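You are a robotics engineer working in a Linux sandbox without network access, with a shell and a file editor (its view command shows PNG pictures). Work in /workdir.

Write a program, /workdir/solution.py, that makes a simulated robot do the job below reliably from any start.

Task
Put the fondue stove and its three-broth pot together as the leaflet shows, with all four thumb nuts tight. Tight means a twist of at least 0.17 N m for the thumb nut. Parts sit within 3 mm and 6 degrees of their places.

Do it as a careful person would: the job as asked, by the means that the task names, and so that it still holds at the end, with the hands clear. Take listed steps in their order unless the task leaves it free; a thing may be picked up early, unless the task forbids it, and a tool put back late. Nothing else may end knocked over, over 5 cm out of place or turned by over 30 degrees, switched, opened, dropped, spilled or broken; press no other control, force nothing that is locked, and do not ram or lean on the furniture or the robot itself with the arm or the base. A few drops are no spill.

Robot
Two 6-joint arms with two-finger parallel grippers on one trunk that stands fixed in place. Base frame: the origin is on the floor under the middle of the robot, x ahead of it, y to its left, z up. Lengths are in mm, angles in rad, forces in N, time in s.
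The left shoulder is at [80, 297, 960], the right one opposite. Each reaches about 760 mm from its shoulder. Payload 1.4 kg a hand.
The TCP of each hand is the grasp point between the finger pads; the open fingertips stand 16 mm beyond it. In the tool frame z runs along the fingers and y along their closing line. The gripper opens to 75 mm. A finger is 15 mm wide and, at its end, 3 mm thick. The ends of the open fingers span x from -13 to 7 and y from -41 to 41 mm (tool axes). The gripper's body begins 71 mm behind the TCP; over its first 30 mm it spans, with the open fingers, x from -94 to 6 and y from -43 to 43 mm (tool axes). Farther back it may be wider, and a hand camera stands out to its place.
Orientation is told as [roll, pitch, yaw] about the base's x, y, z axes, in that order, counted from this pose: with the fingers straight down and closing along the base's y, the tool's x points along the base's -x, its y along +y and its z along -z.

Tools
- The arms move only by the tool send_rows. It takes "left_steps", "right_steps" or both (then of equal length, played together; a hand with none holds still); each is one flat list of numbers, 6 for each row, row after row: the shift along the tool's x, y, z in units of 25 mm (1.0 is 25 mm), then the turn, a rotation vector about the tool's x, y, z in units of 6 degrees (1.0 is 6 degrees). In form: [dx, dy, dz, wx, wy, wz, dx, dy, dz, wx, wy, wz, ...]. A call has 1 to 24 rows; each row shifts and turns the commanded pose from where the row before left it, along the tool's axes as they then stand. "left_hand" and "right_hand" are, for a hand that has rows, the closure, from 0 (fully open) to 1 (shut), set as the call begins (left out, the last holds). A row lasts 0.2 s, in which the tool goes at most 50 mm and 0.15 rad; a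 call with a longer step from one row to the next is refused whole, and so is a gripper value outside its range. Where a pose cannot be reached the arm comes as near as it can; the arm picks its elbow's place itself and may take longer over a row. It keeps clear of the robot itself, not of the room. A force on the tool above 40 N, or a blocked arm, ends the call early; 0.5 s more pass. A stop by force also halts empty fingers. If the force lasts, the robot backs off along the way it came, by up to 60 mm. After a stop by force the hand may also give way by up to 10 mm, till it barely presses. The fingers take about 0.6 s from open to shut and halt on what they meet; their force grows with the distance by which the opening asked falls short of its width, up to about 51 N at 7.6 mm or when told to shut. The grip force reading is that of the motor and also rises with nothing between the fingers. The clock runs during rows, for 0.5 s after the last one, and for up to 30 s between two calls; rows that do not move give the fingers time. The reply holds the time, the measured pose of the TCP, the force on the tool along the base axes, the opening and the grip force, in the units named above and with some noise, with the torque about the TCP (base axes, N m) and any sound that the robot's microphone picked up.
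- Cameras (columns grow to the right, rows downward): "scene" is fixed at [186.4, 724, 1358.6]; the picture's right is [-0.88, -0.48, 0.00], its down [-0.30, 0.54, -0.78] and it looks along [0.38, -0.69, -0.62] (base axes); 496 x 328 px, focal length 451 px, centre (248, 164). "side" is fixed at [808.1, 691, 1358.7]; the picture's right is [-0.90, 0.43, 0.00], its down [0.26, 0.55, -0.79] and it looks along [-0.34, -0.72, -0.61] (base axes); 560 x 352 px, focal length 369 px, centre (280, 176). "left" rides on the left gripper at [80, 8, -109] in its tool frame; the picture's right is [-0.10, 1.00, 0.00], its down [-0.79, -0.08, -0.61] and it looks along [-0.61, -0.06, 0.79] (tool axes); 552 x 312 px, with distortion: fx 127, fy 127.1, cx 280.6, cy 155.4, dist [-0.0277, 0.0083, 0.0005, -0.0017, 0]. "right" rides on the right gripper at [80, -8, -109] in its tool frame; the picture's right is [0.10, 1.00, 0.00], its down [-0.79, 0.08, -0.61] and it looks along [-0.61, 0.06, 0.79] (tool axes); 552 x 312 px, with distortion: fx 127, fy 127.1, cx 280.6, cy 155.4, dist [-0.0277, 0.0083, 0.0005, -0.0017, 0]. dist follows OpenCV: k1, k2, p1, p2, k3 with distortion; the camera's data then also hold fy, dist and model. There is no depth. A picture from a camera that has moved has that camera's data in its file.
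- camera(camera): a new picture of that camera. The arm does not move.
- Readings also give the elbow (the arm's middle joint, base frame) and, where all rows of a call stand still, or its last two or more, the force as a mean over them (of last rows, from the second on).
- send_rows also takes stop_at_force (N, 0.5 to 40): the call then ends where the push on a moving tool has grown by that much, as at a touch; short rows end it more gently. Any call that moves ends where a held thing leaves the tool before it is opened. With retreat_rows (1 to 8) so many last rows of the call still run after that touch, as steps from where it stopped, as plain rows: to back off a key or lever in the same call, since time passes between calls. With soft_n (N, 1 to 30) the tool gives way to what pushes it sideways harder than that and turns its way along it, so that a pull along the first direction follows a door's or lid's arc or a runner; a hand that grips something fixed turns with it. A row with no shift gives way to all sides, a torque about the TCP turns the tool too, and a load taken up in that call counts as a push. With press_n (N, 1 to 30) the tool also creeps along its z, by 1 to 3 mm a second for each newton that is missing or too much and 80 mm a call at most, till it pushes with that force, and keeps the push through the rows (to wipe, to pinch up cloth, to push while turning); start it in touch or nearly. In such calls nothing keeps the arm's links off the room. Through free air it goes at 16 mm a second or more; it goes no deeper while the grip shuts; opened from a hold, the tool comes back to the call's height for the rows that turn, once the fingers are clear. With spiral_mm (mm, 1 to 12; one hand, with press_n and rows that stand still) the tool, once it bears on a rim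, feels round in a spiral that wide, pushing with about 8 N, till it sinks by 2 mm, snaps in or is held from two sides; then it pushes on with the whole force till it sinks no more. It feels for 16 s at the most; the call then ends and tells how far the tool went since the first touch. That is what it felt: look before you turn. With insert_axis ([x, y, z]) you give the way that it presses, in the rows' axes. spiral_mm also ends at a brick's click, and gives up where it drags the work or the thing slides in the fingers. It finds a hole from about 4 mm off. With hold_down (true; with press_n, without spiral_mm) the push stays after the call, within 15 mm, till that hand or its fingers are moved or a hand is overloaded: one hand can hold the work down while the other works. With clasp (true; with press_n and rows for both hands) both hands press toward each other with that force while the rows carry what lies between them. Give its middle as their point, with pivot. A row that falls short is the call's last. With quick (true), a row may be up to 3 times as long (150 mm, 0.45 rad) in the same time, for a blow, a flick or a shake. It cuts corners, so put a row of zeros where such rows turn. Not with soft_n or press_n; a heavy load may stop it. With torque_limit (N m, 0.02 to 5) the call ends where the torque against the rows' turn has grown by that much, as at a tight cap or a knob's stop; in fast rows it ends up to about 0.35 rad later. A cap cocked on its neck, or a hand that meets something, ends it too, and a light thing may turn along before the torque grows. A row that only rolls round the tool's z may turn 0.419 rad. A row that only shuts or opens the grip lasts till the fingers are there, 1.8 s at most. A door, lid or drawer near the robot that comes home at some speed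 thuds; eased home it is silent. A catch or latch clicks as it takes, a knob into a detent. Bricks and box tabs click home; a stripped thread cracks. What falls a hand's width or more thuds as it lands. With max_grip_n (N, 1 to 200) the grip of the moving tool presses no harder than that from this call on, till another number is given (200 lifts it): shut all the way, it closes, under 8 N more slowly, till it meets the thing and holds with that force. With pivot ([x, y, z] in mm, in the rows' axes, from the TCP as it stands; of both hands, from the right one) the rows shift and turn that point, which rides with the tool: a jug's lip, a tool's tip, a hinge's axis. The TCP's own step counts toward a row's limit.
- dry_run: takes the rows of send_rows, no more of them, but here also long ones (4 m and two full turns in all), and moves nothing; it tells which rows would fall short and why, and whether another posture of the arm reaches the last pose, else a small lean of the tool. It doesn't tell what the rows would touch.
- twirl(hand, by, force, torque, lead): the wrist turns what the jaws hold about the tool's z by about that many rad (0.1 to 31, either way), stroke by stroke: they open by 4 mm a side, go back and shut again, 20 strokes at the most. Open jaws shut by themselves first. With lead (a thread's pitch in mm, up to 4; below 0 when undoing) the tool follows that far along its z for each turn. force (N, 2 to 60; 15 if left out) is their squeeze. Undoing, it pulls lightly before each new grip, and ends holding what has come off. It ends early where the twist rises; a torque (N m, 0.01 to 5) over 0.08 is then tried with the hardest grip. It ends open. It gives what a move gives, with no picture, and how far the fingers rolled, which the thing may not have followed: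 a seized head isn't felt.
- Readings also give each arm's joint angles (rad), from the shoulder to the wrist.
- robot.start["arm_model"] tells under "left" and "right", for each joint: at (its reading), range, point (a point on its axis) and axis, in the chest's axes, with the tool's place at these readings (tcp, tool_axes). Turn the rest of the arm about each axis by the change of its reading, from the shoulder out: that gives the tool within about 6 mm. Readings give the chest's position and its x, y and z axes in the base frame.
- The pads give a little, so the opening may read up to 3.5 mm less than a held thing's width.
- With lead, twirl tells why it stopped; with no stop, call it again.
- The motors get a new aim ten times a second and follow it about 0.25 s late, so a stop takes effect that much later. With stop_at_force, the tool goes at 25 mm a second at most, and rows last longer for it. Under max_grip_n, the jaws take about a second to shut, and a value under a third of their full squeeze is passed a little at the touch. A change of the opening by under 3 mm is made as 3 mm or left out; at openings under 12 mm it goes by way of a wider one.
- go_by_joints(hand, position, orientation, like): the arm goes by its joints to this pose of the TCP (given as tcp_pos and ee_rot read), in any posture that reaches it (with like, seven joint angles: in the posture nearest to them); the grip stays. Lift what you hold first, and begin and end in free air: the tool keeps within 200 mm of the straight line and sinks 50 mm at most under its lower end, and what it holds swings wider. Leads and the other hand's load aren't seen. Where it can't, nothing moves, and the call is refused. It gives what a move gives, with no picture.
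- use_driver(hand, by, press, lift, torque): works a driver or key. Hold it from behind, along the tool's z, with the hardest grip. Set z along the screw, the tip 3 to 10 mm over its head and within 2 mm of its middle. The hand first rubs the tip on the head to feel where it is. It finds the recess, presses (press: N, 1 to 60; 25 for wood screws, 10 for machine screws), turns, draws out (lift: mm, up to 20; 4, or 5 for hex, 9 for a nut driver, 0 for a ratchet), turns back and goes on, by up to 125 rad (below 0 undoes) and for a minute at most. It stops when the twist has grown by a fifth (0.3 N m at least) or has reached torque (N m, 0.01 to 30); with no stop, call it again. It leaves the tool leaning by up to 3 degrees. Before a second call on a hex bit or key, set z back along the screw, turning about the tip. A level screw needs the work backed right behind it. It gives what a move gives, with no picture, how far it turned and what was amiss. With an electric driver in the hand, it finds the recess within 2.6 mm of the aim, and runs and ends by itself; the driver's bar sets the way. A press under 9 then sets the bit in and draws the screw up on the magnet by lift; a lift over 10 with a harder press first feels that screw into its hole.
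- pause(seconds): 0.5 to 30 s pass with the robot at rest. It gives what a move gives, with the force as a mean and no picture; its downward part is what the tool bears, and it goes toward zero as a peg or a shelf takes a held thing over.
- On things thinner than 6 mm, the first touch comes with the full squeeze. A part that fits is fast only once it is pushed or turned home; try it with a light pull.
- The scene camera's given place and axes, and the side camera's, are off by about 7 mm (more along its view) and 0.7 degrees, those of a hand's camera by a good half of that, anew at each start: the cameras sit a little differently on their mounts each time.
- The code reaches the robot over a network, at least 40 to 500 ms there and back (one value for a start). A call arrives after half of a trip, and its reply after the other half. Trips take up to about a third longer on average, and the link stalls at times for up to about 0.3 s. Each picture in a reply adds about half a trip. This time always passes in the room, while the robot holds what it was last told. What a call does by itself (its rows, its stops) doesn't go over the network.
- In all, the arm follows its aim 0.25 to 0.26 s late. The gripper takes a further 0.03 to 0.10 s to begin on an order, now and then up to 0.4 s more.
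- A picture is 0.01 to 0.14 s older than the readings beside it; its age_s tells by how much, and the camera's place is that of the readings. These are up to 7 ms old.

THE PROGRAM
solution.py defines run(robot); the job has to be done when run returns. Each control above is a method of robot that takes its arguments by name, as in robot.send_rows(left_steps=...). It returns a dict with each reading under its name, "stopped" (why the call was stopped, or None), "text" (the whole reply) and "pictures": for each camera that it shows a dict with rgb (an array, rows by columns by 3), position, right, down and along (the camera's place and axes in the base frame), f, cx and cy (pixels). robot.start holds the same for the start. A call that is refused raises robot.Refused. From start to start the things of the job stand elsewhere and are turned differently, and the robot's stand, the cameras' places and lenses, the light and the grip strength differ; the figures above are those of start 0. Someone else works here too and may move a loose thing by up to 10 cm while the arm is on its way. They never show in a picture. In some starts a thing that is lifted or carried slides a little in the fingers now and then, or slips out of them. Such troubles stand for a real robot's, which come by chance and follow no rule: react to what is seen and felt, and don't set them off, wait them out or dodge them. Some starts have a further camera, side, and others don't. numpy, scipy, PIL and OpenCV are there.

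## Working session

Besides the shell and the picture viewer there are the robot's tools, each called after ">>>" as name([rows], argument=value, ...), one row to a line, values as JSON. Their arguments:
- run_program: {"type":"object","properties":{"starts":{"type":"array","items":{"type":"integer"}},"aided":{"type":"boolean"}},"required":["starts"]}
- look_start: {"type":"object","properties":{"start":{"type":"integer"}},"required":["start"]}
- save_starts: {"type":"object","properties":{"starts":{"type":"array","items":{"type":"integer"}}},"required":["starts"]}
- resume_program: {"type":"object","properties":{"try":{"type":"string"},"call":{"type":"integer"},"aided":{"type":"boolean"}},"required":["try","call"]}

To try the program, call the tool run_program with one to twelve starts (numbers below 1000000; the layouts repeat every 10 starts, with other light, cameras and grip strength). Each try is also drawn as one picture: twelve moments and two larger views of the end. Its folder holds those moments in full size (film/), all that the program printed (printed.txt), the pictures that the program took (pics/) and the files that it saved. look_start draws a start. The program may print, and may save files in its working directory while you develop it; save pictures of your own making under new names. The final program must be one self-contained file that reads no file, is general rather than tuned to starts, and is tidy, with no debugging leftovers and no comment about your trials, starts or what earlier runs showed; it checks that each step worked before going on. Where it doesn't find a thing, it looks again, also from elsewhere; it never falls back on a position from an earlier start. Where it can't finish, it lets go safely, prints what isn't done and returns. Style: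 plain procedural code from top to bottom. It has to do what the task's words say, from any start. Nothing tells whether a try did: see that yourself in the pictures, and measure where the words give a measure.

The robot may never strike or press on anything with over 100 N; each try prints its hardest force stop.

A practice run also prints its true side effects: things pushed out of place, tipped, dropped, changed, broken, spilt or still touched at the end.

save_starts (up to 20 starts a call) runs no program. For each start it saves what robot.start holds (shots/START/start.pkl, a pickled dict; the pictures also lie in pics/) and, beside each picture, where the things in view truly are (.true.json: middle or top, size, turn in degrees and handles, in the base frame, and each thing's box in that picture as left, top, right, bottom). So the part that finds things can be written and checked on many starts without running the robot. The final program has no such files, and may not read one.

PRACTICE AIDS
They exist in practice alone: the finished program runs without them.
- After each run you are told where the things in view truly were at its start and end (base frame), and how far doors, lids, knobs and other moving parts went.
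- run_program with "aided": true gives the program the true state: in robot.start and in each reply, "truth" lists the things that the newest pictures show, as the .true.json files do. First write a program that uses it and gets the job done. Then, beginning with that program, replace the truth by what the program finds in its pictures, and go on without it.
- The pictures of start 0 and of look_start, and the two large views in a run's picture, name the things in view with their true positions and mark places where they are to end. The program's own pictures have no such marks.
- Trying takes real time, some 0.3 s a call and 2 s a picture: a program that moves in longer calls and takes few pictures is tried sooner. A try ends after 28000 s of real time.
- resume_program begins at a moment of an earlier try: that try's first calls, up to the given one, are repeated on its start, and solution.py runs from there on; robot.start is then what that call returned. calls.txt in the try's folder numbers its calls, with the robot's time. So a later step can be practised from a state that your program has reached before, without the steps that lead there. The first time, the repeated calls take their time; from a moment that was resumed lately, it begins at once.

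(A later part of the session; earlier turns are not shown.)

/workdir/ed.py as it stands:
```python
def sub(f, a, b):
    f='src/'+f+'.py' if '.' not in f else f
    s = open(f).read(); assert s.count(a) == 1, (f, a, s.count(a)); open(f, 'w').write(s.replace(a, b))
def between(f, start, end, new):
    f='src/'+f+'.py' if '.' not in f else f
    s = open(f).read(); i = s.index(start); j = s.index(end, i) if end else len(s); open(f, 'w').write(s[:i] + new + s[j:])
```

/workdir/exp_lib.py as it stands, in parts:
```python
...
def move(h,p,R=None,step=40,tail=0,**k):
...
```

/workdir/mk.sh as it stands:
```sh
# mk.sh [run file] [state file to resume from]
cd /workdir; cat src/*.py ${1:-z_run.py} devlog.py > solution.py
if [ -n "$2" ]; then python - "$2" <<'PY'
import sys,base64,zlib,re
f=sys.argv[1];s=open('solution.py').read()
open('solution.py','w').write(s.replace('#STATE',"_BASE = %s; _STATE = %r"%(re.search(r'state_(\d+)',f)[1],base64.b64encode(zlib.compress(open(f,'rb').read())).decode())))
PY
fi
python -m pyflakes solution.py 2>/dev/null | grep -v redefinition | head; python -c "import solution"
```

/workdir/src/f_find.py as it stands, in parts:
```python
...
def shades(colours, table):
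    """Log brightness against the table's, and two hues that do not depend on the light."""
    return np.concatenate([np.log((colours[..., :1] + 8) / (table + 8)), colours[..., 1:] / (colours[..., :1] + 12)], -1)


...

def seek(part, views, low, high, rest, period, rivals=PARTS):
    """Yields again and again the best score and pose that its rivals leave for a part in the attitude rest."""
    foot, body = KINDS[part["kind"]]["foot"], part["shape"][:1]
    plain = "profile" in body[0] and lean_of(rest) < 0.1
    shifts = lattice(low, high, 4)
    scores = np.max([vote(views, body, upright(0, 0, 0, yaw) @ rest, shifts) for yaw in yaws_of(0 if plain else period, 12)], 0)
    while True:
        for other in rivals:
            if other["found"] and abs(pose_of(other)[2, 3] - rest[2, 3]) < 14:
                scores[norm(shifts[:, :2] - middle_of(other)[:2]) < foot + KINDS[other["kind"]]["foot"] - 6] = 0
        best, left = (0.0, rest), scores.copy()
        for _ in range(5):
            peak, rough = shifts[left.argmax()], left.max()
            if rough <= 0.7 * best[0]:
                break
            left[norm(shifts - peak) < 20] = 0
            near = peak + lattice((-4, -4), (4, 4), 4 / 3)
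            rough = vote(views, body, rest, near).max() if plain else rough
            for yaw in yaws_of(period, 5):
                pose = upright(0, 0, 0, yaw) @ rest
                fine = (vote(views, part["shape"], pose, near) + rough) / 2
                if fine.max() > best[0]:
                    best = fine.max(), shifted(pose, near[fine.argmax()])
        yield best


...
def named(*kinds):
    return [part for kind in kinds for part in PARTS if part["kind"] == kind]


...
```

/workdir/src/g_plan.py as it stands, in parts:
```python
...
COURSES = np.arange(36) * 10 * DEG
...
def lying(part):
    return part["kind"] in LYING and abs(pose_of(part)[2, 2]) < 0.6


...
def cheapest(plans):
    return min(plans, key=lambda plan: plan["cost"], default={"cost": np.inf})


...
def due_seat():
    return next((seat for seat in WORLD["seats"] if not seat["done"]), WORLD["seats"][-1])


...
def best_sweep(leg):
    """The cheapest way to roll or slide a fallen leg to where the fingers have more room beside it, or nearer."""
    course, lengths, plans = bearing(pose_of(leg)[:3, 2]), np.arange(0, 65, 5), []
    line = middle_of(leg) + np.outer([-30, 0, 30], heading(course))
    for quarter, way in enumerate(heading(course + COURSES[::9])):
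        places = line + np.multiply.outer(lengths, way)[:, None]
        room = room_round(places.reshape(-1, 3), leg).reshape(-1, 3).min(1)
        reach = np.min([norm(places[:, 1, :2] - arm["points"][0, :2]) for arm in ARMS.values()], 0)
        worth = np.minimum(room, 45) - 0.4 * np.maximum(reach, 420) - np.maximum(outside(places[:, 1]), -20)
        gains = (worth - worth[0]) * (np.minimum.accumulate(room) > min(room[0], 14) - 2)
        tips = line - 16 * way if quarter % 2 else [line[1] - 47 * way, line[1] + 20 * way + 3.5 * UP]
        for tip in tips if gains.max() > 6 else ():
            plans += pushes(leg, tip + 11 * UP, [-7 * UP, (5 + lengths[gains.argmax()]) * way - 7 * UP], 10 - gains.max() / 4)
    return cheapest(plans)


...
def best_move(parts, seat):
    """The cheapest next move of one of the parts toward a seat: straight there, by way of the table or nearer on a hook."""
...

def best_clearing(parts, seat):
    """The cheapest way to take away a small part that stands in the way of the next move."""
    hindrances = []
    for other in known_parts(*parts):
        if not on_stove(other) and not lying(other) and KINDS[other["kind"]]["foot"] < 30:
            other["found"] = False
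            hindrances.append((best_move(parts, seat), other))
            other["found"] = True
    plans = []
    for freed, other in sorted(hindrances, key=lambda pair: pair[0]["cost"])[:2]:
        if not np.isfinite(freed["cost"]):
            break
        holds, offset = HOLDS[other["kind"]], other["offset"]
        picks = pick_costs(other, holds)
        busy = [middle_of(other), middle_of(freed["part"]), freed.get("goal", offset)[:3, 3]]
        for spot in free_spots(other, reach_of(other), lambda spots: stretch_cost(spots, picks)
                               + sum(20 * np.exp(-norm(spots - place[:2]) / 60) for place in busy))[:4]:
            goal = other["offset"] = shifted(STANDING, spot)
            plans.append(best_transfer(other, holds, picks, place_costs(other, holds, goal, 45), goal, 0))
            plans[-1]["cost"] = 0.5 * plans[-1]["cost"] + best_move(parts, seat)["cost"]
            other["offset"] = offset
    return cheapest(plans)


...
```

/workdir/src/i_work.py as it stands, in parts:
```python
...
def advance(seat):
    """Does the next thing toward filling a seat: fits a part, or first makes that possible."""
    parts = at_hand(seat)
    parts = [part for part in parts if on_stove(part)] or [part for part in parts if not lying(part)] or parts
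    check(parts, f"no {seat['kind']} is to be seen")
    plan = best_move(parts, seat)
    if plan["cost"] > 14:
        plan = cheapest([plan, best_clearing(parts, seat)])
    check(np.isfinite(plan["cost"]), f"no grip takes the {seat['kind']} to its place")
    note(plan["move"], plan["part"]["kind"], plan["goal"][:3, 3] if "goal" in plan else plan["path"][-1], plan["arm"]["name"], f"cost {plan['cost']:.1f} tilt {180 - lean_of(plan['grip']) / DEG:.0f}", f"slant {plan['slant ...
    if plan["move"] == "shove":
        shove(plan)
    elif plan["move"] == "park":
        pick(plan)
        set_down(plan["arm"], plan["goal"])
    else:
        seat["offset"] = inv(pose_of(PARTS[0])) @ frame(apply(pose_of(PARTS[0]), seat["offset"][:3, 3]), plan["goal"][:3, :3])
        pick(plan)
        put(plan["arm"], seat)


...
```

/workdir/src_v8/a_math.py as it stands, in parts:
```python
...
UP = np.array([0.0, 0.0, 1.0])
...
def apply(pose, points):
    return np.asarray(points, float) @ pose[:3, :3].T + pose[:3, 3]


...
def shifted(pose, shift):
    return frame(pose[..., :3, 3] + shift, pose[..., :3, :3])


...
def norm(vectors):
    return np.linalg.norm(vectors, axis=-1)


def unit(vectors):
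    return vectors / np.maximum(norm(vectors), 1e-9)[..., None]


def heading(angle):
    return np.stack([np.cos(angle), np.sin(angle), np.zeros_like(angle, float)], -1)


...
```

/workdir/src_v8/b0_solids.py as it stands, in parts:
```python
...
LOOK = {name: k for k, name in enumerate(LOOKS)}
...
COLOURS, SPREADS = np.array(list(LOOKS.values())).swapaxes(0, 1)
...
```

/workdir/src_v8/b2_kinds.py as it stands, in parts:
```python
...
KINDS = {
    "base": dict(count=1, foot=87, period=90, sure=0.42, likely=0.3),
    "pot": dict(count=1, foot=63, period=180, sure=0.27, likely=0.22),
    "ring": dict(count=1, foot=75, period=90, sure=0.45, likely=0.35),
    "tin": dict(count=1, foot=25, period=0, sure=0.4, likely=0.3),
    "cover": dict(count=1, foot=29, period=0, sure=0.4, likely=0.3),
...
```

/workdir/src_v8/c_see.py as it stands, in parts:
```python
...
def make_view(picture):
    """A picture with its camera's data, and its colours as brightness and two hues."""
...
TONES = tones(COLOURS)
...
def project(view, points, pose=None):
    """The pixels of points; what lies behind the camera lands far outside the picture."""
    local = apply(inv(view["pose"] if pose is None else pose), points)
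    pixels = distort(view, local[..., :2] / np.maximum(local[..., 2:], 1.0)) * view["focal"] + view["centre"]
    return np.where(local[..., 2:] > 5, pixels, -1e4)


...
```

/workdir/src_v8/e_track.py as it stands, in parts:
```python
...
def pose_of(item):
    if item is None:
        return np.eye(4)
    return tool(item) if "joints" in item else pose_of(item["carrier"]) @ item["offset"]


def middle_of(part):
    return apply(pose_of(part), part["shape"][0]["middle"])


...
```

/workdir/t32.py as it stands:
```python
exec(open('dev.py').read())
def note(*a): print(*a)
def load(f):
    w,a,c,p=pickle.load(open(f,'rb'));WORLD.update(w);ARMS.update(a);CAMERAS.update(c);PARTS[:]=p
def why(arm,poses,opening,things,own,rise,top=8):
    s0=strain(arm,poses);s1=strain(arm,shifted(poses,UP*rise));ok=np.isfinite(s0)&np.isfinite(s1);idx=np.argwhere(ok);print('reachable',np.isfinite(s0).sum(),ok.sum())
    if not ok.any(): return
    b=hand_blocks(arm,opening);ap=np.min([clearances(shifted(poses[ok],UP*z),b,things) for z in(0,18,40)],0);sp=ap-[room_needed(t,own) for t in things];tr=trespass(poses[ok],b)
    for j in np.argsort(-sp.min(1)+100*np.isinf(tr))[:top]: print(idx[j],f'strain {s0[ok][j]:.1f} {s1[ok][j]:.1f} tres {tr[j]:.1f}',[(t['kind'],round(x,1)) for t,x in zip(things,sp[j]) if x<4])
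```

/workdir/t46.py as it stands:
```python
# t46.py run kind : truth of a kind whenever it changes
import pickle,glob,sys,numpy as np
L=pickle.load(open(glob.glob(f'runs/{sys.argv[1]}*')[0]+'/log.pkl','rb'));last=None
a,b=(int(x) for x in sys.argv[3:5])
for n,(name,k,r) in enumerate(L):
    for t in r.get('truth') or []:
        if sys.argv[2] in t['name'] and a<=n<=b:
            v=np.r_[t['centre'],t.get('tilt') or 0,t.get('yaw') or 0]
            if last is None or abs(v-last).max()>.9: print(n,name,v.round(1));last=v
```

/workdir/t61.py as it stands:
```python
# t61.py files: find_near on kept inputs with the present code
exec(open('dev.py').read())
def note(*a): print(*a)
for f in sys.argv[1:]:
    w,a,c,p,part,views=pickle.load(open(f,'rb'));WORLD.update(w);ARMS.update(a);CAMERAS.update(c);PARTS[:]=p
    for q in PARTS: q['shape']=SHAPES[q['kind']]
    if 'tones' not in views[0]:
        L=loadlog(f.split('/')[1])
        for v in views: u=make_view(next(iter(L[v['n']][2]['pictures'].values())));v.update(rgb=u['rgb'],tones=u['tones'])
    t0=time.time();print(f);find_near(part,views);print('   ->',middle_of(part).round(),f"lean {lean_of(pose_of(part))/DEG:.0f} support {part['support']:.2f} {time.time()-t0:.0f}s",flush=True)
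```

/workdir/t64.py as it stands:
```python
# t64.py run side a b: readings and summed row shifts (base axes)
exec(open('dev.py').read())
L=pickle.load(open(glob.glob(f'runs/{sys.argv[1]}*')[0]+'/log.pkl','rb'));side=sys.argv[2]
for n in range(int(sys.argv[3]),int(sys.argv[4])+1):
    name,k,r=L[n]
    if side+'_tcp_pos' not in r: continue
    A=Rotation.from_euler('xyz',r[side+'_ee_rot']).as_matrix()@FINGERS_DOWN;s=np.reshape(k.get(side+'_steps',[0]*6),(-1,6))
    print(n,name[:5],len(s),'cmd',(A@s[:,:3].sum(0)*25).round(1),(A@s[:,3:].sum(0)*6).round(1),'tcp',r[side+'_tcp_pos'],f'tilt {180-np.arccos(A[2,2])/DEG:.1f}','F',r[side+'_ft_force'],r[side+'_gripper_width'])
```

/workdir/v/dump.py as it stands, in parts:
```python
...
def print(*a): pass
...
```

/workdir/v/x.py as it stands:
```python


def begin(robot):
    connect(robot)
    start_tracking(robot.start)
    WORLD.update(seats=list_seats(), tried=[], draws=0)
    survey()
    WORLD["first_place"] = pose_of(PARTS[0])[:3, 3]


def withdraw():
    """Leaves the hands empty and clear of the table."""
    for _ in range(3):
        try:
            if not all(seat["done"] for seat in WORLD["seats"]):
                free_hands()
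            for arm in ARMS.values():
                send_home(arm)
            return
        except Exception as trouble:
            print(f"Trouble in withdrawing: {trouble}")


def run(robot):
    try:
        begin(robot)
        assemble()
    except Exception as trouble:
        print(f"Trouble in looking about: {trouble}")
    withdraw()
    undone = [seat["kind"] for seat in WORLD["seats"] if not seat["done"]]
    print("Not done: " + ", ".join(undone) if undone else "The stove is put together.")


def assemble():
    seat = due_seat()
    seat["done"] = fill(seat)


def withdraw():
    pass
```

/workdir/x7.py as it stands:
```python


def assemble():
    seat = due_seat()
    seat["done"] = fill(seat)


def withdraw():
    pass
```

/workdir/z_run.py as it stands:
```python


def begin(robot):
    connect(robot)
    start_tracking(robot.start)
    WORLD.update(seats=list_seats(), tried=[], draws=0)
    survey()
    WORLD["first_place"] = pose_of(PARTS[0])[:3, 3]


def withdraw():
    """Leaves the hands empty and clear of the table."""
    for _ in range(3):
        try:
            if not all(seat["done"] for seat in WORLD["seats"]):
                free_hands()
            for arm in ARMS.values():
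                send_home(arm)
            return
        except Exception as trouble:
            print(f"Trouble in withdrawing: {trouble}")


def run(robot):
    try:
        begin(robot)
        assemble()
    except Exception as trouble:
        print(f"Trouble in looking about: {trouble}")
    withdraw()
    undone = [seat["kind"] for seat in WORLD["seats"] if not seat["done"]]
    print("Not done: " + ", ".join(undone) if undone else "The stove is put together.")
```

```bash
cd /workdir && cat src/e_track.py
```

```text
# ---------------------------------------------------------------- where things are
# One Kalman filter holds the arms' errors, the cameras' mounts and the parts. Each camera and part
# has an offset from its carrier: the room (None), an arm or the stove's base.

PLAY = np.array([1.5, 1.5, 1.5, 0.3 * DEG, 0.3 * DEG, 0.3 * DEG])
CAMERA_PLACE = np.array([80.1, 7.9, -109.3])  # of the left hand's camera, in the tool's frame
CAMERAS = {}
PARTS = []


def doubts(across, height, lean, yaw):
    return np.array([across, across, height, lean * DEG, lean * DEG, yaw * DEG])


def enlist(item, doubt):
    size = len(WORLD["cov"])
    item["slot"] = np.arange(size, size + len(doubt))
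    WORLD["cov"] = np.pad(WORLD["cov"], (0, len(doubt)))
    WORLD["items"].append(item)
    loosen(item, doubt)
    return item


def loosen(item, doubt):
    WORLD["cov"][item["slot"], item["slot"]] += np.square(doubt)


def unsettle(part, doubt, about=None):
    """Adds to the doubt of a part's pose; it is told in the axes of about, or in upright ones at the part's middle."""
    about = frame(middle_of(part)) if about is None else about
    spread = inv(adjoint(pose_of(part))) @ adjoint(about) * doubt
    WORLD["cov"][np.ix_(part["slot"], part["slot"])] += spread @ spread.T


def reset(part, pose, doubt):
    """Forgets what was known of a part; it now rests in the room at about this pose."""
    part.update(carrier=None, offset=pose, found=True, missed=0)
    WORLD["cov"][part["slot"]] = WORLD["cov"][:, part["slot"]] = 0
    unsettle(part, doubt)


def pose_of(item):
    if item is None:
        return np.eye(4)
    return tool(item) if "joints" in item else pose_of(item["carrier"]) @ item["offset"]


def middle_of(part):
    return apply(pose_of(part), part["shape"][0]["middle"])


def motion_of(item):
    """How the item moves with each of the filter's unknowns."""
    if item is None:
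        return np.zeros((6, len(WORLD["cov"])))
    motion = motion_of(item.get("carrier"))
    if "joints" in item:
        _, points, axes = forward(item, item["angles"] + item["errors"])
        motion[:, item["slot"][:6]] = np.hstack([np.cross(points, axes), axes]).T
    if "slot" in item:
        motion[:, item["slot"][-6:]] += adjoint(pose_of(item))
    return motion


def correct(step):
    for item in WORLD["items"]:
        own = step[item["slot"]]
        key = "play" if "joints" in item else "offset"
        item[key] = item[key] @ frame(own[-6:-3], rot(own[-3:]))
        if "joints" in item:
            item["errors"] = item["errors"] + own[:6]


def age_play(arm, least=0.01):
    """What the pictures told of an arm's play holds only near where they were taken."""
    pose = forward(arm, arm["angles"])[0]
    kept = (1 - least) * np.exp(-(norm(gap(pose, arm["seen_at"]) * LEVER) / 300) ** 2)
    arm["seen_at"] = pose
    arm["play"] = frame(kept * arm["play"][:3, 3], rot(kept * rotvec(arm["play"])))
    WORLD["cov"][arm["slot"][6:]] *= kept
    WORLD["cov"][:, arm["slot"][6:]] *= kept
    loosen(arm, np.r_[np.zeros(6), PLAY * np.sqrt(1 - kept ** 2)])


def hand_over(item, carrier):
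    """From now on the item moves with this carrier."""
    pose = pose_of(item)
    change = np.eye(len(WORLD["cov"]))
    change[item["slot"]] += inv(adjoint(pose)) @ (motion_of(item["carrier"]) - motion_of(carrier))
    WORLD["cov"] = change @ WORLD["cov"] @ change.T
    item.update(carrier=carrier, offset=inv(pose_of(carrier)) @ pose)


def believe(item, pose, doubt, seen_from=None):
    """Takes in that the item is at a pose, or appears there to a camera, within a doubt in its own axes."""
    now = pose_of(item)
    step = inv(now) @ pose
    slopes = inv(adjoint(now)) @ (motion_of(item) - motion_of(seen_from))
    gain = WORLD["cov"] @ slopes.T @ inv(slopes @ WORLD["cov"] @ slopes.T + np.diag(np.square(doubt)))
    WORLD["cov"] -= gain @ slopes @ WORLD["cov"]
    correct(gain @ np.r_[step[:3, 3], rotvec(step)])


def start_tracking(start):
    WORLD.update(cov=np.zeros((0, 0)), items=[])
    CAMERAS.clear()
    PARTS.clear()
    for arm in ARMS.values():
        arm["seen_at"] = tool(arm)
        enlist(arm, np.r_[np.full(6, 1.6 * DEG), PLAY])
    for name, arm in ARMS.items():
        pose = make_view(start["pictures"][name])["pose"]
        mount = frame(CAMERA_PLACE * [1, SIDES[name], 1], (inv(tool(arm)) @ pose)[:3, :3])
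        camera = {"carrier": arm, "offset": mount, "mount": mount, "bias": gap(pose, tool(arm) @ mount)[:3]}
        CAMERAS[name] = enlist(camera, doubts(2.7, 5.5, 0.25, 0.25))


def fingers_of(arm):
    offsets = {side: frame((0, side * arm["width"] / 2, 0)) for side in (-1, 1)}
    return [{"kind": "finger", "carrier": arm, "shape": FINGERS[side], "offset": offset, "pose": tool(arm) @ offset}
            for side, offset in offsets.items()]


def blinds_of(arm, own):
    """Rough shapes of an arm that hide what lies behind them."""
    blinds = [{"shape": HAND, "pose": tool(arm)}]
    if own:
        return blinds
    blinds += [{"shape": FINGER_BLINDS[side], "pose": finger["pose"]} for side, finger in zip((-1, 1), fingers_of(arm))]
    joints = forward(arm, arm["angles"] + arm["errors"])[1]
    for start, end in zip(joints[:-1], joints[1:]):
        axis = unit(end - start)
        side = unit(np.cross(axis, [0.3, 0.9, 0.1]))
        link = lathe([(0, -45), (52, -45), (52, norm(end - start) + 45), (0, norm(end - start) + 45)], ["blind"] * 3)
        blinds.append({"shape": [link], "pose": frame(start, np.column_stack([side, np.cross(axis, side), axis]))})
    return blinds


def take_view(name):
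    """Takes a picture with a hand's camera. Its place, less a steady bias, is a fresh reading of the arm."""
    camera, arm = CAMERAS[name], ARMS[name]
    view = make_view(WORLD["robot"].camera(camera=name)["pictures"][name])
    hand = view["pose"] @ inv(camera["mount"])
    camera["bias"] += 0.12 * (gap(hand, forward(arm, arm["angles"])[0])[:3] - camera["bias"])
    view["angles"] = arm["angles"] = inverse(arm, shifted(hand, -camera["bias"]), arm["angles"])[0]
    age_play(arm)
    view.update(camera=camera, pose=pose_of(camera), fingers=fingers_of(arm),
                blinds=[blind for other in ARMS.values() for blind in blinds_of(other, other is arm)])
    return view


def move_view(view, pose):
    """Gives a view a better camera pose; what hides things from it goes along."""
    for blind in view["blinds"]:
        blind["pose"] = pose @ inv(view["pose"]) @ blind["pose"]
    for finger in view["fingers"]:
        finger["pose"] = pose @ inv(view["camera"]["offset"]) @ finger["offset"]
    view["pose"] = pose


def scene_for(view):
    """The parts whose places are known, with their poses brought up to date, and the camera's own fingers."""
    parts = [part for part in PARTS if part["found"]]
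    for part in parts:
        part["pose"] = pose_of(part)
    return parts + view["fingers"]


def evidence(edges, misses, weights):
    """The normal equations that a thing's edges give for its motion; a common shift or swelling counts little."""
    slopes = np.column_stack([edges["slope"], np.cross(edges["world"], edges["slope"]),
                              edges["normal"], edges["outward"], misses])
    sums = slopes.T @ (slopes * weights[:, None])
    bias = np.diag([0.12, 0.12, 0.25]) ** 2
    sums -= sums[:, 6:9] @ inv(sums[6:9, 6:9] + inv(bias)) @ sums[6:9]
    return sums[:6, :6], sums[:6, 9]


def digest(view, reaches=(5, 4, 3, 2, 2)):
    """Fits all that is known to the edges in a picture. Notes for each part how much of it showed as expected."""
    size = len(WORLD["cov"])
    total = np.zeros(size)
    for reach in reaches:
        things = scene_for(view)
        edges = expected_edges(view, things, range(len(things)))
        misses, weights = match_edges(view, edges, reach)
        robust = weights / (1 + (misses / (0.25 * reach)) ** 2) / 0.8 ** 2
        matrix, vector, camera = np.zeros((size, size)), np.zeros(size), motion_of(view["camera"])
        for k, thing in enumerate(things):
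            own = edges["thing"] == k
            worth = edges["worth"][own]
            thing["shown"] = worth.sum()
            thing["support"] = (worth * (weights[own] > 0.3 * worth) * (abs(misses[own]) < 1)).sum() / max(worth.sum(), 1e-9)
            if own.sum() > 5 and (reach > 2 or thing["support"] > 0.35):
                square, line = evidence({key: value[own] for key, value in edges.items()}, misses[own], robust[own])
                motion = motion_of(thing) - camera
                matrix += motion.T @ square @ motion
                vector += motion.T @ line
        cov = np.linalg.solve(np.eye(size) + WORLD["cov"] @ matrix, WORLD["cov"])
        step = cov @ (vector + matrix @ total) - total
        correct(step)
        total += step
        move_view(view, pose_of(view["camera"]))
    WORLD["cov"] = (cov + cov.T) / 2
```

```bash
cd /workdir && export OMP_NUM_THREADS=1 OPENBLAS_NUM_THREADS=1 && grep -E "TROUBLE|DROP|STOP" runs/021_start50/notes.txt | cut -c1-140 | head -12; python t46.py 021_start50 snuffer 0 3000 | awk '{k=$3$4$5$6; if(k!=p) print; p=k}' | tail -8
```

```text
131 STOP stopped in row 4 (right hand): the held thing left the tool; the commanded pose is now the measured one
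131 TROUBLE a part slipped out of the right hand 
253 STOP stopped in row 6 (right hand): the held thing left the tool; the commanded pose is now the measured one
253 TROUBLE a part slipped out of the right hand 
380 STOP stopped in row 2 (left hand): it sank and bears again, or is held from two sides; the commanded pose is now the measured one
401 STOP stopped in row 8 (left hand): the held thing left the tool; the commanded pose is now the measured one
401 TROUBLE a part slipped out of the left hand 
480 STOP stopped in row 4 (right hand): the torque grew by the amount asked; the commanded pose is now the measured one
675 STOP stopped in row 14 (right hand): the torque grew by the amount asked; the commanded pose is now the measured one
684 STOP stopped in row 14 (right hand): the torque grew by the amount asked; the commanded pose is now the measured one
690 STOP stopped in row 3 (right hand): the torque grew by the amount asked; the commanded pose is now the measured one
837 STOP stopped in row 8 (right hand): the torque grew by the amount asked; the commanded pose is now the measured one
194 send_rows [ 548.  -52.  820.    6. -131.]
195 send_rows [ 547.  -52.  819.    6. -131.]
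196 send_rows [ 547.  -53.  816.    6. -131.]
197 send_rows [ 547.  -53.  814.    6. -131.]
199 send_rows [ 548.  -52.  814.    6. -131.]
201 send_rows [ 547.  -52.  813.    6. -131.]
549 send_rows [ 547.  -51.  813.    6. -131.]
622 send_rows [ 546.  -51.  813.    6. -130.]
```

```bash
cd /workdir && export OMP_NUM_THREADS=1 OPENBLAS_NUM_THREADS=1 && cat > v/e.py <<'E'
exec(open('ed.py').read())
sub('g_plan','''[-7 * UP, (5 + lengths[gains.argmax()]) * way - 7 * UP]''','''[-14 * UP, (5 + lengths[gains.argmax()]) * way - 14 * UP]''')
sub('f_find','''if other["found"] and abs(pose_of(other)[2, 3] - rest[2, 3]) < 14:''','''if other["found"] and (other["kind"] == part["kind"] or abs(pose_of(other)[2, 3] - rest[2, 3]) < 14):''')
E
python v/e.py; python t61.py runs/026_start114/fn_*.pkl 2>&1 | tail -5;  cat z_run.py x7.py > v/x.py; bash mk.sh v/x.py runs/025_start114/state_469.pkl
```

```text
runs/026_start114/fn_483.pkl
   finds leg 0.28 [637. -35. 780.] 0; 0.39 [665. -12. 751.] 90; 0.05 [ 503. -179.  798.] 0; 0.29 [645. -44. 835.] 15; 0.40 [664. -13. 749.] 92;
  find near leg 0.40 [0. 0.] lean 90
   -> [661. -11. 751.] lean 90 support 0.87 56s
```

>>> resume_program(try="025_start114", call=469, aided=true)

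```text
start 114: the program ran to its end; ended at 3198 s after 466 calls; force stops 0; side effects: none; picture: runs/027_start114/film.png
truly, at the start (base frame, mm): steel drip dish middle [709.0, 278.0, 750.0], turned -140.0 degrees; black burner cup middle [446.0, -154.0, 754.0], turned 151.0 degrees; blue fuel tin middle [418.0, -66.0, 759.0], turned -93.0 degrees; brass flame cover middle [417.0, 43.0, 749.0], turned 143.0 degrees; snuffer lid middle [507.0, 316.0, 751.0], turned -3.0 degrees; wooden leg middle [509.0, 64.0, 780.0], turned 66.0 degrees; wooden leg middle [518.0, 115.0, 780.0], turned -93.0 degrees; wooden leg middle [403.0, 246.0, 780.0], turned -168.0 degrees; wooden leg middle [447.0, 313.0, 780.0], turned -31.0 degrees; black support ring middle [678.0, 98.0, 745.0], turned -81.0 degrees; red enamel pot middle [666.0, -356.0, 785.0], turned 96.0 degrees; three-way divider middle [468.0, -453.0, 788.0], turned 88.0 degrees; splash guard middle [497.0, -296.0, 751.0], turned -89.0 degrees; thumb nut middle [400.0, 332.0, 746.0], turned 149.0 degrees; thumb nut middle [384.0, 149.0, 746.0], turned -81.0 degrees; thumb nut middle [531.0, 165.0, 746.0], turned -5.0 degrees
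truly, at the end (base frame, mm): steel drip dish middle [576.0, -130.0, 762.0], turned -108.0 degrees; black burner cup middle [576.0, -130.0, 770.0], turned -161.0 degrees; brass flame cover middle [577.0, -128.0, 793.0], turned 147.0 degrees; snuffer lid middle [577.0, -128.0, 810.0], turned -81.0 degrees; wooden leg middle [660.0, -24.0, 750.0], turned 87.0 degrees; wooden leg middle [645.0, -65.0, 798.0], turned -116.0 degrees; wooden leg middle [640.0, -199.0, 798.0], turned 152.0 degrees; wooden leg middle [511.0, -61.0, 798.0], turned -117.0 degrees; black support ring middle [678.0, 98.0, 745.0], turned -81.0 degrees; red enamel pot middle [666.0, -356.0, 785.0], turned 96.0 degrees; three-way divider middle [468.0, -453.0, 788.0], turned 88.0 degrees; splash guard middle [497.0, -296.0, 751.0], turned -89.0 degrees; thumb nut middle [400.0, 332.0, 746.0], turned 149.0 degrees; thumb nut middle [384.0, 149.0, 746.0], turned -81.0 degrees; thumb nut middle [531.0, 165.0, 746.0], turned -5.0 degrees; thumb nut middle [518.0, 232.0, 746.0], turned -152.0 degrees
Not done: leg, ring, nut, nut, nut, nut, pot, divider, guard
DEV calls 467 pics 160 real 6063 cpu 4189
```

```bash
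cd /workdir; cut -c1-170 runs/027_start114/notes.txt | head -50; grep -c . runs/027_start114/notes.txt; python t64.py 027_start114 left 5 9 2>&1 | cut -c1-200
```

```text
0 shove leg [-65. -0.2 -14.] left cost 8.6 tilt 129 
2  hover leg 0.83/101 [0.3 0.6 0.1]
4  hover leg 0.94/103 [-0.5 0.5 -0.4]
5  at [-1. -0.6 -0.1 -0. -0.1 -0.1]
13    finds leg 0.28 [636. -34. 780.] 0; 0.37 [664. -12. 751.] 90; 0.04 [ 509. -183.  798.] 0; 0.20 [ 607. -140.  821.] 21; 0.38 [662. -11. 749.] 96;
13   find near leg 0.38 [0. 0.] lean 90
13    TRUE ([661.0, -27.0, 750.0], 90) believed [661. -10. 751.] 90 False 0.84
18    finds leg 0.38 [498. -52. 780.] 0; 0.33 [650.  -8. 751.] 90; 0.13 [ 519. -178.  798.] 0;
18   search [('leg', np.float64(0.38), [661.0, -10.0, 751.0])]
24    finds leg 0.37 [498. -52. 780.] 0; 0.31 [650.  -5. 751.] 90; 0.10 [ 519. -178.  798.] 0;
24   search [('leg', np.float64(0.37), [662.0, -10.0, 751.0])]
30    finds leg 0.34 [498. -52. 780.] 0; 0.32 [659.  -7. 751.] 90; 0.09 [ 517. -174.  798.] 0;
30   search [('leg', np.float64(0.34), [662.0, -10.0, 751.0])]
36    finds leg 0.33 [498. -52. 780.] 0; 0.33 [657.  -8. 751.] 90; 0.09 [ 505. -175.  798.] 0;
36   search [('leg', np.float64(0.33), [662.0, -10.0, 751.0])]
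42    finds leg 0.32 [498. -52. 780.] 0; 0.32 [657.  -9. 751.] 90; 0.10 [ 504. -175.  798.] 0;
42   search [('leg', np.float64(0.49), [662.0, -11.0, 749.0])]
42 shove leg [-64.9 4.1 -14.] left cost 9.9 tilt 129 
46   regain leg 0.57 0.23
46  hover leg 0.45/84 [0.6 -1.3 0.1]
48  hover leg 0.92/97 [0.5 -0.7 3.4]
52  at [-1.4 1.7 -0.1 -0.4 -0.5 0.]
60    finds leg 0.29 [637. -34. 780.] 0; 0.39 [665. -11. 751.] 90; 0.08 [ 519. -171.  798.] 0; 0.20 [ 593. -134.  828.] 28; 0.38 [668. -13. 747.] 95;
60   find near leg 0.39 [0. 0.] lean 90
60    TRUE ([661.0, -27.0, 750.0], 90) believed [662. -10. 751.] 90 False 0.93
65    finds leg 0.37 [498. -53. 780.] 0; 0.37 [654.  -8. 751.] 90; 0.12 [ 518. -178.  798.] 0;
65   search [('leg', np.float64(0.37), [662.0, -10.0, 751.0])]
71    finds leg 0.34 [498. -53. 780.] 0; 0.33 [655.  -8. 751.] 90; 0.10 [ 517. -176.  798.] 0;
71   search [('leg', np.float64(0.34), [662.0, -10.0, 751.0])]
77    finds leg 0.31 [498. -52. 780.] 0; 0.33 [655.  -8. 751.] 90; 0.09 [ 516. -175.  798.] 0;
77   search [('leg', np.float64(0.33), [662.0, -10.0, 751.0])]
83    finds leg 0.33 [498. -53. 780.] 0; 0.33 [655.  -8. 751.] 90; 0.10 [ 517. -175.  798.] 0;
83   search [('leg', np.float64(0.33), [662.0, -10.0, 751.0])]
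89    finds leg 0.32 [498. -52. 780.] 0; 0.32 [655.  -8. 751.] 90; 0.09 [ 516. -175.  798.] 0;
89   search [('leg', np.float64(0.51), [665.0, -11.0, 751.0])]
89 shove leg [-65. 0. -14.] left cost 12.0 tilt 135 
93  hover leg 0.86/104 [-2.1 0.4 0.4]
95  hover leg 0.91/106 [-0.3 1. 0.1]
97  at [-0.5 -0.6 -0.2 -0.1 -0.2 0.2]
105    finds leg 0.24 [637. -33. 780.] 0; 0.38 [665. -11. 751.] 90; 0.05 [ 512. -183.  798.] 0; 0.21 [ 629. -137.  808.] 4; 0.37 [663. -13. 749.] 95;
105   find near leg 0.38 [0. 0.] lean 90
105    TRUE ([661.0, -27.0, 750.0], 90) believed [662. -9. 751.] 90 False 0.79
110    finds leg 0.38 [501. -52. 780.] 0; 0.36 [659.  -7. 751.] 90; 0.11 [ 518. -179.  798.] 0;
110   search [('leg', np.float64(0.38), [662.0, -9.0, 751.0])]
116    finds leg 0.35 [498. -52. 780.] 0; 0.32 [651.  -7. 751.] 90; 0.10 [ 520. -171.  798.] 0;
116   search [('leg', np.float64(0.35), [662.0, -9.0, 751.0])]
122    finds leg 0.32 [498. -52. 780.] 0; 0.33 [658.  -5. 751.] 90; 0.08 [ 506. -175.  798.] 0;
122   search [('leg', np.float64(0.33), [662.0, -9.0, 751.0])]
128    finds leg 0.34 [501. -52. 780.] 0; 0.32 [662.  -8. 751.] 90; 0.09 [ 520. -173.  798.] 0;
128   search [('leg', np.float64(0.34), [662.0, -9.0, 751.0])]
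189
5 send_ 5 cmd [ -3.   -1.6 -30.1] [-0.2  0.2 -0.9] tcp [629.1, -27.6, 788.3] tilt 57.8 F [-2.1, 1.0, 1.5] 3.0
6 send_ 18 cmd [-63.1   1.3  -5.8] [-0.8 -0.2  1.1] tcp [564.3, -26.3, 774.9] tilt 57.7 F [2.7, -1.5, -1.8] 3.0
7 send_ 6 cmd [ 4.3  1.3 39.3] [ 1.   0.5 -1. ] tcp [570.2, -25.9, 815.5] tilt 57.9 F [0.4, -1.4, -2.2] 3.0
8 send_ 1 cmd [0. 0. 0.] [0. 0. 0.] tcp [570.2, -25.9, 815.9] tilt 57.7 F [0.7, 0.4, -1.4] 74.4
```

```bash
cd /workdir && export OMP_NUM_THREADS=1 OPENBLAS_NUM_THREADS=1 && cat > v/e.py <<'E'
exec(open('ed.py').read())
sub('g_plan','''[line[1] - 47 * way, line[1] + 20 * way + 3.5 * UP]''','''[line[1] - 47 * way]''')
sub('g_plan','''[-14 * UP, (5 + lengths[gains.argmax()]) * way - 14 * UP]''','''[-11 * UP, (5 + lengths[gains.argmax()]) * way - 11 * UP]''')
sub('f_find','''                scores[norm(shifts[:, :2] - middle_of(other)[:2]) < foot + KINDS[other["kind"]]["foot"] - 6] = 0
''','''                scores[apart_from(other, shifts) < foot - 6] = 0
''')
sub('f_find','''def seek(part, views''','''def apart_from(part, places):
    """How far places lie, seen from above, outside the foot of a part; that of the base is square."""
    offsets, foot = (places - middle_of(part)) * [1, 1, 0], KINDS[part["kind"]]["foot"]
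    return norm(np.maximum(np.abs(offsets @ pose_of(part)[:3, :3]) - foot, 0)) if part["kind"] == "base" else norm(offsets) - foot


def seek(part, views''')
sub('g_plan','''def best_clearing(parts, seat):
    """The cheapest way to take away a small part that stands in the way of the next move."""''','''def best_clearing(parts, seat, largest):
    """The cheapest way to take away a part, with a foot of at most that radius, that stands in the way of the next move."""''')
sub('g_plan','''KINDS[other["kind"]]["foot"] < 30:''','''KINDS[other["kind"]]["foot"] <= largest:''')
sub('i_work','''best_clearing(parts, seat)])''','''best_clearing(parts, seat, 29 if np.isfinite(plan["cost"]) else 75)])''')
E
python v/e.py; (python t61.py runs/027_start114/fn_482.pkl 2>&1 | tail -3 > v/o1.txt &); cat > t83.py <<'E'
exec(open('t32.py').read())
load('runs/025_start114/state_469.pkl');leg=[p for p in named('leg') if not p['seat']][0];seat=due_seat()
for _ in range(6):
    t=time.time();p=best_move([leg],seat)
    if p['cost']>14: p=cheapest([p,best_clearing([leg],seat,29 if np.isfinite(p['cost']) else 75)])
    print(p['cost'],p.get('move'),p['part']['kind'],p['goal'][:3,3] if 'goal' in p else p['path'],f'{time.time()-t:.0f}s',flush=True)
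    if not np.isfinite(p['cost']): break
    part=p['part']
    part['offset']=shifted(part['offset'],(p['path'][-1]-5*unit(p['path'][-1]))*[1,1,0]) if p['move']=='shove' else p['goal']
    if not lying(leg): break
E
timeout 560 python t83.py; cat v/o1.txt
```

```text
15.086771114701325 shove leg [array([ -0.,  -0., -11.]), array([ -0.04,  15.  , -11.  ])] 186s
6.875464133420178 park ring [650.83 219.04 740.  ] 147s
5.9067090491883985 shove leg [array([ -0.,  -0., -11.]), array([ -0.16,  65.  , -11.  ])] 13s
1.9262469062693683 park leg [410.83  29.04 740.  ] 4s
   finds leg 0.20 [633. -10. 780.] 0; 0.37 [664. -12. 751.] 90; 0.04 [ 509. -183.  798.] 0; 0.20 [ 607. -140.  821.] 21; 0.38 [662. -11. 749.] 96;
  find near leg 0.38 [0. 0.] lean 90
   -> [661. -10. 751.] lean 90 support 0.84 58s
```

```bash
cd /workdir && export OMP_NUM_THREADS=1 OPENBLAS_NUM_THREADS=1 && cat >> x7.py <<'E'


import time as _tm
_T0 = _tm.time()
_review = review
def review():
    if _tm.time() - _T0 > 700: raise SystemExit("cap")
    _review()
E
python - <<'E'
import pickle
w,a,c,p,part,views=pickle.load(open('runs/025_start118/fn_213.pkl','rb'))
part['found']=False
pickle.dump((w,a,c,p),open('v/state_213.pkl','wb'))
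E
cat z_run.py x7.py > v/x.py; bash mk.sh v/x.py v/state_213.pkl; sed -n 212,214p runs/025_start118/calls.txt
```

```text
212 352.0 s send_rows
213 352.1 s camera
214 361.9 s send_rows
```

>>> resume_program(try="025_start118", call=213, aided=true)

```text
start 118: the program ran to its end; ended at 542 s after 105 calls; force stops 0; side effects: none; picture: runs/028_start118/film.png
truly, at the start (base frame, mm): steel drip dish middle [787.0, 295.0, 750.0], turned 12.0 degrees; black burner cup middle [428.0, -116.0, 754.0], turned 69.0 degrees; blue fuel tin middle [437.0, -22.0, 759.0], turned 110.0 degrees; brass flame cover middle [431.0, 62.0, 749.0], turned -90.0 degrees; snuffer lid middle [483.0, 282.0, 751.0], turned -47.0 degrees; wooden leg middle [555.0, 271.0, 780.0], turned -43.0 degrees; wooden leg middle [416.0, 304.0, 780.0], turned -163.0 degrees; wooden leg middle [664.0, 292.0, 780.0], turned -82.0 degrees; wooden leg middle [417.0, 189.0, 780.0], turned 123.0 degrees; black support ring middle [708.0, 136.0, 745.0], turned 178.0 degrees; red enamel pot middle [705.0, -261.0, 785.0], turned -89.0 degrees; three-way divider middle [500.0, -401.0, 788.0], turned -62.0 degrees; splash guard middle [471.0, -245.0, 751.0], turned -90.0 degrees; thumb nut middle [512.0, 109.0, 746.0], turned -42.0 degrees; thumb nut middle [606.0, 299.0, 746.0], turned 69.0 degrees; thumb nut middle [411.0, 122.0, 746.0], turned 95.0 degrees
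truly, at the end (base frame, mm): steel drip dish middle [559.0, -45.0, 762.0], turned -13.0 degrees; black burner cup middle [559.0, -45.0, 770.0], turned 80.0 degrees; blue fuel tin middle [558.0, -46.0, 779.0], turned 124.0 degrees; brass flame cover middle [431.0, 62.0, 749.0], turned -90.0 degrees; snuffer lid middle [483.0, 282.0, 751.0], turned -47.0 degrees; wooden leg middle [555.0, 271.0, 780.0], turned -43.0 degrees; wooden leg middle [416.0, 304.0, 780.0], turned -163.0 degrees; wooden leg middle [474.0, 150.0, 780.0], turned -20.0 degrees; wooden leg middle [417.0, 189.0, 780.0], turned 123.0 degrees; black support ring middle [708.0, 136.0, 745.0], turned 178.0 degrees; red enamel pot middle [705.0, -261.0, 785.0], turned -89.0 degrees; three-way divider middle [500.0, -401.0, 788.0], turned -62.0 degrees; splash guard middle [471.0, -245.0, 751.0], turned -90.0 degrees; thumb nut middle [512.0, 109.0, 746.0], turned -42.0 degrees; thumb nut middle [606.0, 299.0, 746.0], turned 69.0 degrees; thumb nut middle [411.0, 122.0, 746.0], turned 95.0 degrees
Trouble with the tin: a part slipped out of the right hand
Not done: cover, snuffer, leg, leg, leg, leg, ring, nut, nut, nut, nut, pot, divider, guard
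DEV calls 106 pics 29 real 259 cpu 64
```

```bash
cd /workdir; ls runs | tail -4; cut -c1-150 runs/028_start118/notes.txt | grep -v regain | head -50; python t46.py 028_start118 tin 0 200 | tail -2
```

```text
025_start127
026_start114
027_start114
028_start118
6    finds tin 0.41 [431. -37. 759.] 0; 0.47 [429. -36. 765.] 90; 0.15 [571. -40. 779.] 0;
6   search [('tin', np.float64(0.47), [429.0, -36.0, 765.0])]
6 park tin [584.7 -347.4 765.] right cost 13.5 tilt 115 slant 0
8  hover tin 0.99/86 [2. -0.3 -2.7]
10  hover tin 0.95/92 [0.4 0.1 -0.3]
11  at [0. 0.5 -0.4 0. -0. -0.3]
12  width 49.0 53.3
13  shut tin 0.93/78 [-3.9 0.4 0.4 -0.3 -1.7 -2.4]
15  lifted tin 0.97/84 [-4.1 0.3 -0.3 -0.2 -1.5 -2.1] 49.0 [2.3, 1.9, -1.6]
30  parked tin 1.00/86 [0. -7.1 -1.4 0.2 0. 0.]
30 park tin [424.7 -88.4 740.] right cost 8.3 tilt 40 slant 0
33  hover tin 0.53/107 [-0.9 3.6 -0.5]
35  hover tin 0.39/79 [0. -0.4 0.]
36  at [0.2 0. 0.3 -0.2 0.2 0.6]
37  width 49.0 53.0
38  shut tin 0.42/70 [-0.5 0.4 -1.8 0.9 0.1 -0.3]
40  lifted tin 0.42/72 [-0.6 0.5 -2.1 0.9 0.1 -0.3] 49.0 [0.8, 0.8, -2.4]
52  parked tin 0.54/67 [3.6 1.6 -0. 0. 0. -0.]
52 fit tin [565.8 -43.3 760.] right cost 2.8 tilt 40 
55  hover tin 0.74/92 [0.6 0.4 -0.]
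57  hover tin 0.71/99 [0.2 -0. -0.]
58  at [-0.2 0.7 0. -0.1 -0.1 -0.1]
59  width 48.3 53.4
60  shut tin 0.81/84 [0.8 0.2 -0.8 0.1 -0.1 -0.]
62  lifted tin 0.46/96 [13.9 -0.3 8. -0.7 -0.9 -0.7] 48.6 [0.4, -0.6, -2.4]
63 STOP stopped in row 1 (right hand): the held thing left the tool; the commanded pose is now the measured one
63 TROUBLE a part slipped out of the right hand 
71    finds tin 0.51 [428. -87. 759.] 0; 0.41 [422. -89. 765.] 90; 0.14 [558. -48. 779.] 0; 0.45 [428. -87. 759.] 1;
71   find near tin 0.51 [1.3 -1.3] lean 0
71    TRUE ([422.0, -87.0, 759.0], 180) believed [427. -87. 759.] 0 True 0.77
71 fit tin [565.9 -43.6 760.] right cost 2.9 tilt 40 
73  hover tin 0.71/93 [1.4 -0.5 -0.]
75  hover tin 0.73/93 [0.5 -0.2 -0.]
76  at [0.3 0. -0.1 -0.3 -0. 0.2]
77  width 48.3 53.1
78  shut tin 0.71/84 [-0.3 0.4 -0.3 0.4 -0.1 -0.2]
80  lifted tin 0.79/83 [-0.1 0.4 0. 0.3 -1.3 -0.2] 48.3 [-0.3, 0.9, -1.8]
82  over tin 0.82/83 base 0.79/219 [1.5 1. 40.6 0. 0.5 -0.6]
84   above tin 0.89/83 [-0.6 0.5 10.2 0.1 0. -0.1]
96   sunk tin 0.89/83 [1.2 0.8 -9.5 0.2 0.7 0.3]
97  probe tin 0.82/55 [1.3 0.6 -9.6 0.2 0.7 0.2]
98   lower tin 0.82/55 [0.8 1.8 -22.7 0.4 -0.1 0.3] [0.3, -0.3, 0.2]
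102   centred tin True [0.8 1.1 0.1] [0.3 0.7 0.2] [0.3 0.6 0.2] [0.2 0.3 -0.2]
105  left tin 0.61/56 [0.1 -0.2 -0.3 1.7 -4.5 0.3] base 0.81/245 [565. -46. 0.9]
102 send_rows [558. -46. 779. 179. 124.]
103 send_rows [558. -46. 779. 180. 124.]
```

```bash
cd /workdir && export OMP_NUM_THREADS=1 OPENBLAS_NUM_THREADS=1 && cat > t84.py <<'E'
exec(open('dev.py').read())
def feats(run,ns):
    L=pickle.load(open(f'runs/{run}/log.pkl','rb'));S=pickle.load(open(f'runs/{run}/seen.pkl','rb'))
    F={c:sorted(glob.glob(f'runs/{run}/pics/*_{c}.png'),key=lambda f:int(os.path.basename(f).split('_')[0])) for c in('left','right','scene','side')}
    out=[]
    for n,(name,k,r) in enumerate(L):
        for c,p in r.get('pictures',{}).items():
            f=F[c].pop(0)
            if n not in ns: continue
            p['rgb']=cv2.imread(f)[...,::-1];v=make_view(p);v['pose']=S[n]['pose'];P=next(P for k,P,*_ in S[n]['things'] if k=='tin')
            eye=v['pose'][:3,3];top=(eye-apply(P,19*UP))@P[:3,2]>0;c0=apply(P,38*top*UP);cos=abs(unit(eye-c0)@P[:3,2])
            px=project(v,apply(P,10*heading(COURSES[::4])+38*top*UP)).round().astype(int);px=np.clip(px,0,v['size']-1)
            seen=shades(v['tones'],np.percentile(v['tones'][...,0],75))[px[:,1],px[:,0]]
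            off=np.sum(((seen[:,None]-shades(TONES,160))/SPREADS)**2,-1);like=(1/(1+off**2/4)).mean(0)
            rgb=np.median(p['rgb'][px[:,1],px[:,0]],0)
            print(run,n,'top' if top else 'bot',f'cos {cos:.2f}',np.median(seen,0),rgb,f"paste {like[LOOK['paste']]:.2f} blue {like[LOOK['blue']]:.2f}")
print(shades(TONES,160)[[LOOK['blue'],LOOK['paste']]])
feats('028_start118',(8,10,30,33,35,52,55,57,73,75))
for d in sorted(glob.glob('runs/025*')):
    ns=[int(l.split()[0]) for l in open(d+'/notes.txt') if l.split()[1:3]==['hover','tin']][:2];feats(d[5:],ns)
E
python t84.py; grep -n "TONES\|def make_view" -A1 src/c_see.py | head -30
```

```text
[[-0.68 -0.4  -0.82]
 [-0.15 -0.61 -0.83]]
028_start118 8 bot cos 0.67 [-0.32 -0.5  -0.73] [ 55.  94. 123.] paste 0.91 blue 0.92
028_start118 10 bot cos 0.75 [-0.34 -0.49 -0.72] [ 58.  99. 129.] paste 0.90 blue 0.94
028_start118 30 bot cos 0.66 [-1.09 -0.4  -0.6 ] [14. 25. 35.] paste 0.12 blue 0.82
028_start118 33 top cos 0.92 [-0.84 -0.58 -1.1 ] [ 8. 28. 53.] paste 0.29 blue 0.72
028_start118 35 top cos 0.98 [-0.85 -0.59 -1.11] [ 9. 30. 56.] paste 0.27 blue 0.70
028_start118 52 top cos 1.00 [-1.26 -0.56 -1.18] [ 6. 24. 49.] paste 0.07 blue 0.38
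028_start118 55 top cos 0.48 [-0.97 -0.44 -1.01] [23. 45. 78.] paste 0.21 blue 0.92
028_start118 57 top cos 0.34 [-0.91 -0.27 -0.73] [36. 47. 73.] paste 0.13 blue 0.94
028_start118 73 top cos 0.48 [-1.23 -0.44 -0.99] [13. 29. 52.] paste 0.11 blue 0.76
028_start118 75 top cos 0.34 [-1.21 -0.21 -0.68] [24. 30. 48.] paste 0.05 blue 0.62
025_start113 47 top cos 0.60 [-0.28 -0.59 -0.79] [ 57. 111. 154.] paste 0.99 blue 0.82
025_start113 49 top cos 0.45 [-0.52 -0.52 -0.74] [ 47.  85. 116.] paste 0.84 blue 0.96
025_start114 155 top cos 0.59 [-0.21 -0.54 -0.75] [ 66. 125. 167.] paste 0.98 blue 0.83
025_start114 159 top cos 0.43 [-0.38 -0.41 -0.65] [ 70. 110. 147.] paste 0.62 blue 0.94
025_start115 139 top cos 0.49 [-0.29 -0.52 -0.71] [ 71. 131. 181.] paste 0.94 blue 0.87
025_start115 141 top cos 0.34 [-0.36 -0.38 -0.59] [ 77. 118. 158.] paste 0.42 blue 0.88
025_start116 88 top cos 0.62 [-0.44 -0.54 -0.79] [ 53. 107. 160.] paste 0.89 blue 0.95
025_start116 90 top cos 0.49 [-0.09 -0.15 -0.25] [122. 144. 173.] paste 0.04 blue 0.20
025_start117 112 top cos 0.46 [-0.32 -0.49 -0.73] [ 59. 106. 151.] paste 0.92 blue 0.92
025_start117 114 top cos 0.27 [-0.35 -0.27 -0.48] [ 78. 100. 130.] paste 0.15 blue 0.64
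025_start118 196 top cos 0.49 [-0.38 -0.47 -0.73] [ 57.  96. 128.] paste 0.87 blue 0.95
025_start118 198 top cos 0.34 [-0.5  -0.32 -0.53] [59. 79. 96.] paste 0.23 blue 0.82
025_start119 95 top cos 0.70 [-0.45 -0.57 -0.82] [ 52. 103. 148.] paste 0.94 blue 0.90
025_start119 97 top cos 0.56 [-0.64 -0.32 -0.57] [ 55.  79. 110.] paste 0.34 blue 0.90
025_start120 117 top cos 0.56 [-0.5  -0.47 -0.73] [ 53.  85. 112.] paste 0.73 blue 0.97
025_start120 119 top cos 0.43 [-0.51 -0.29 -0.51] [60. 78. 98.] paste 0.16 blue 0.78
025_start121 115 top cos 0.48 [-0.29 -0.55 -0.77] [ 64. 130. 191.] paste 0.98 blue 0.88
025_start121 117 top cos 0.33 [-0.4  -0.38 -0.6 ] [ 73. 117. 164.] paste 0.39 blue 0.89
025_start122 118 top cos 0.41 [-0.28 -0.51 -0.72] [ 51.  96. 136.] paste 0.94 blue 0.88
025_start122 120 top cos 0.24 [-0.38 -0.25 -0.39] [58. 76. 94.] paste 0.09 blue 0.47
025_start125 141 top cos 0.48 [-0.23 -0.52 -0.72] [ 72. 125. 173.] paste 0.95 blue 0.84
025_start125 145 top cos 0.29 [-0.37 -0.34 -0.54] [ 75. 102. 134.] paste 0.25 blue 0.79
025_start127 142 top cos 0.46 [-0.32 -0.5  -0.73] [ 68. 118. 155.] paste 0.93 blue 0.90
025_start127 144 top cos 0.25 [-0.3  -0.26 -0.46] [ 94. 116. 138.] paste 0.12 blue 0.55
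4:def make_view(picture):
5-    """A picture with its camera's data, and its colours as brightness and two hues."""
--
24:TONES = tones(COLOURS)
25-
--
172:    change = TONES[look[:, 2]] - TONES[look[:, 1]]
173-    vague = VAGUE[look[:, 1]] | VAGUE[look[:, 2]]
```

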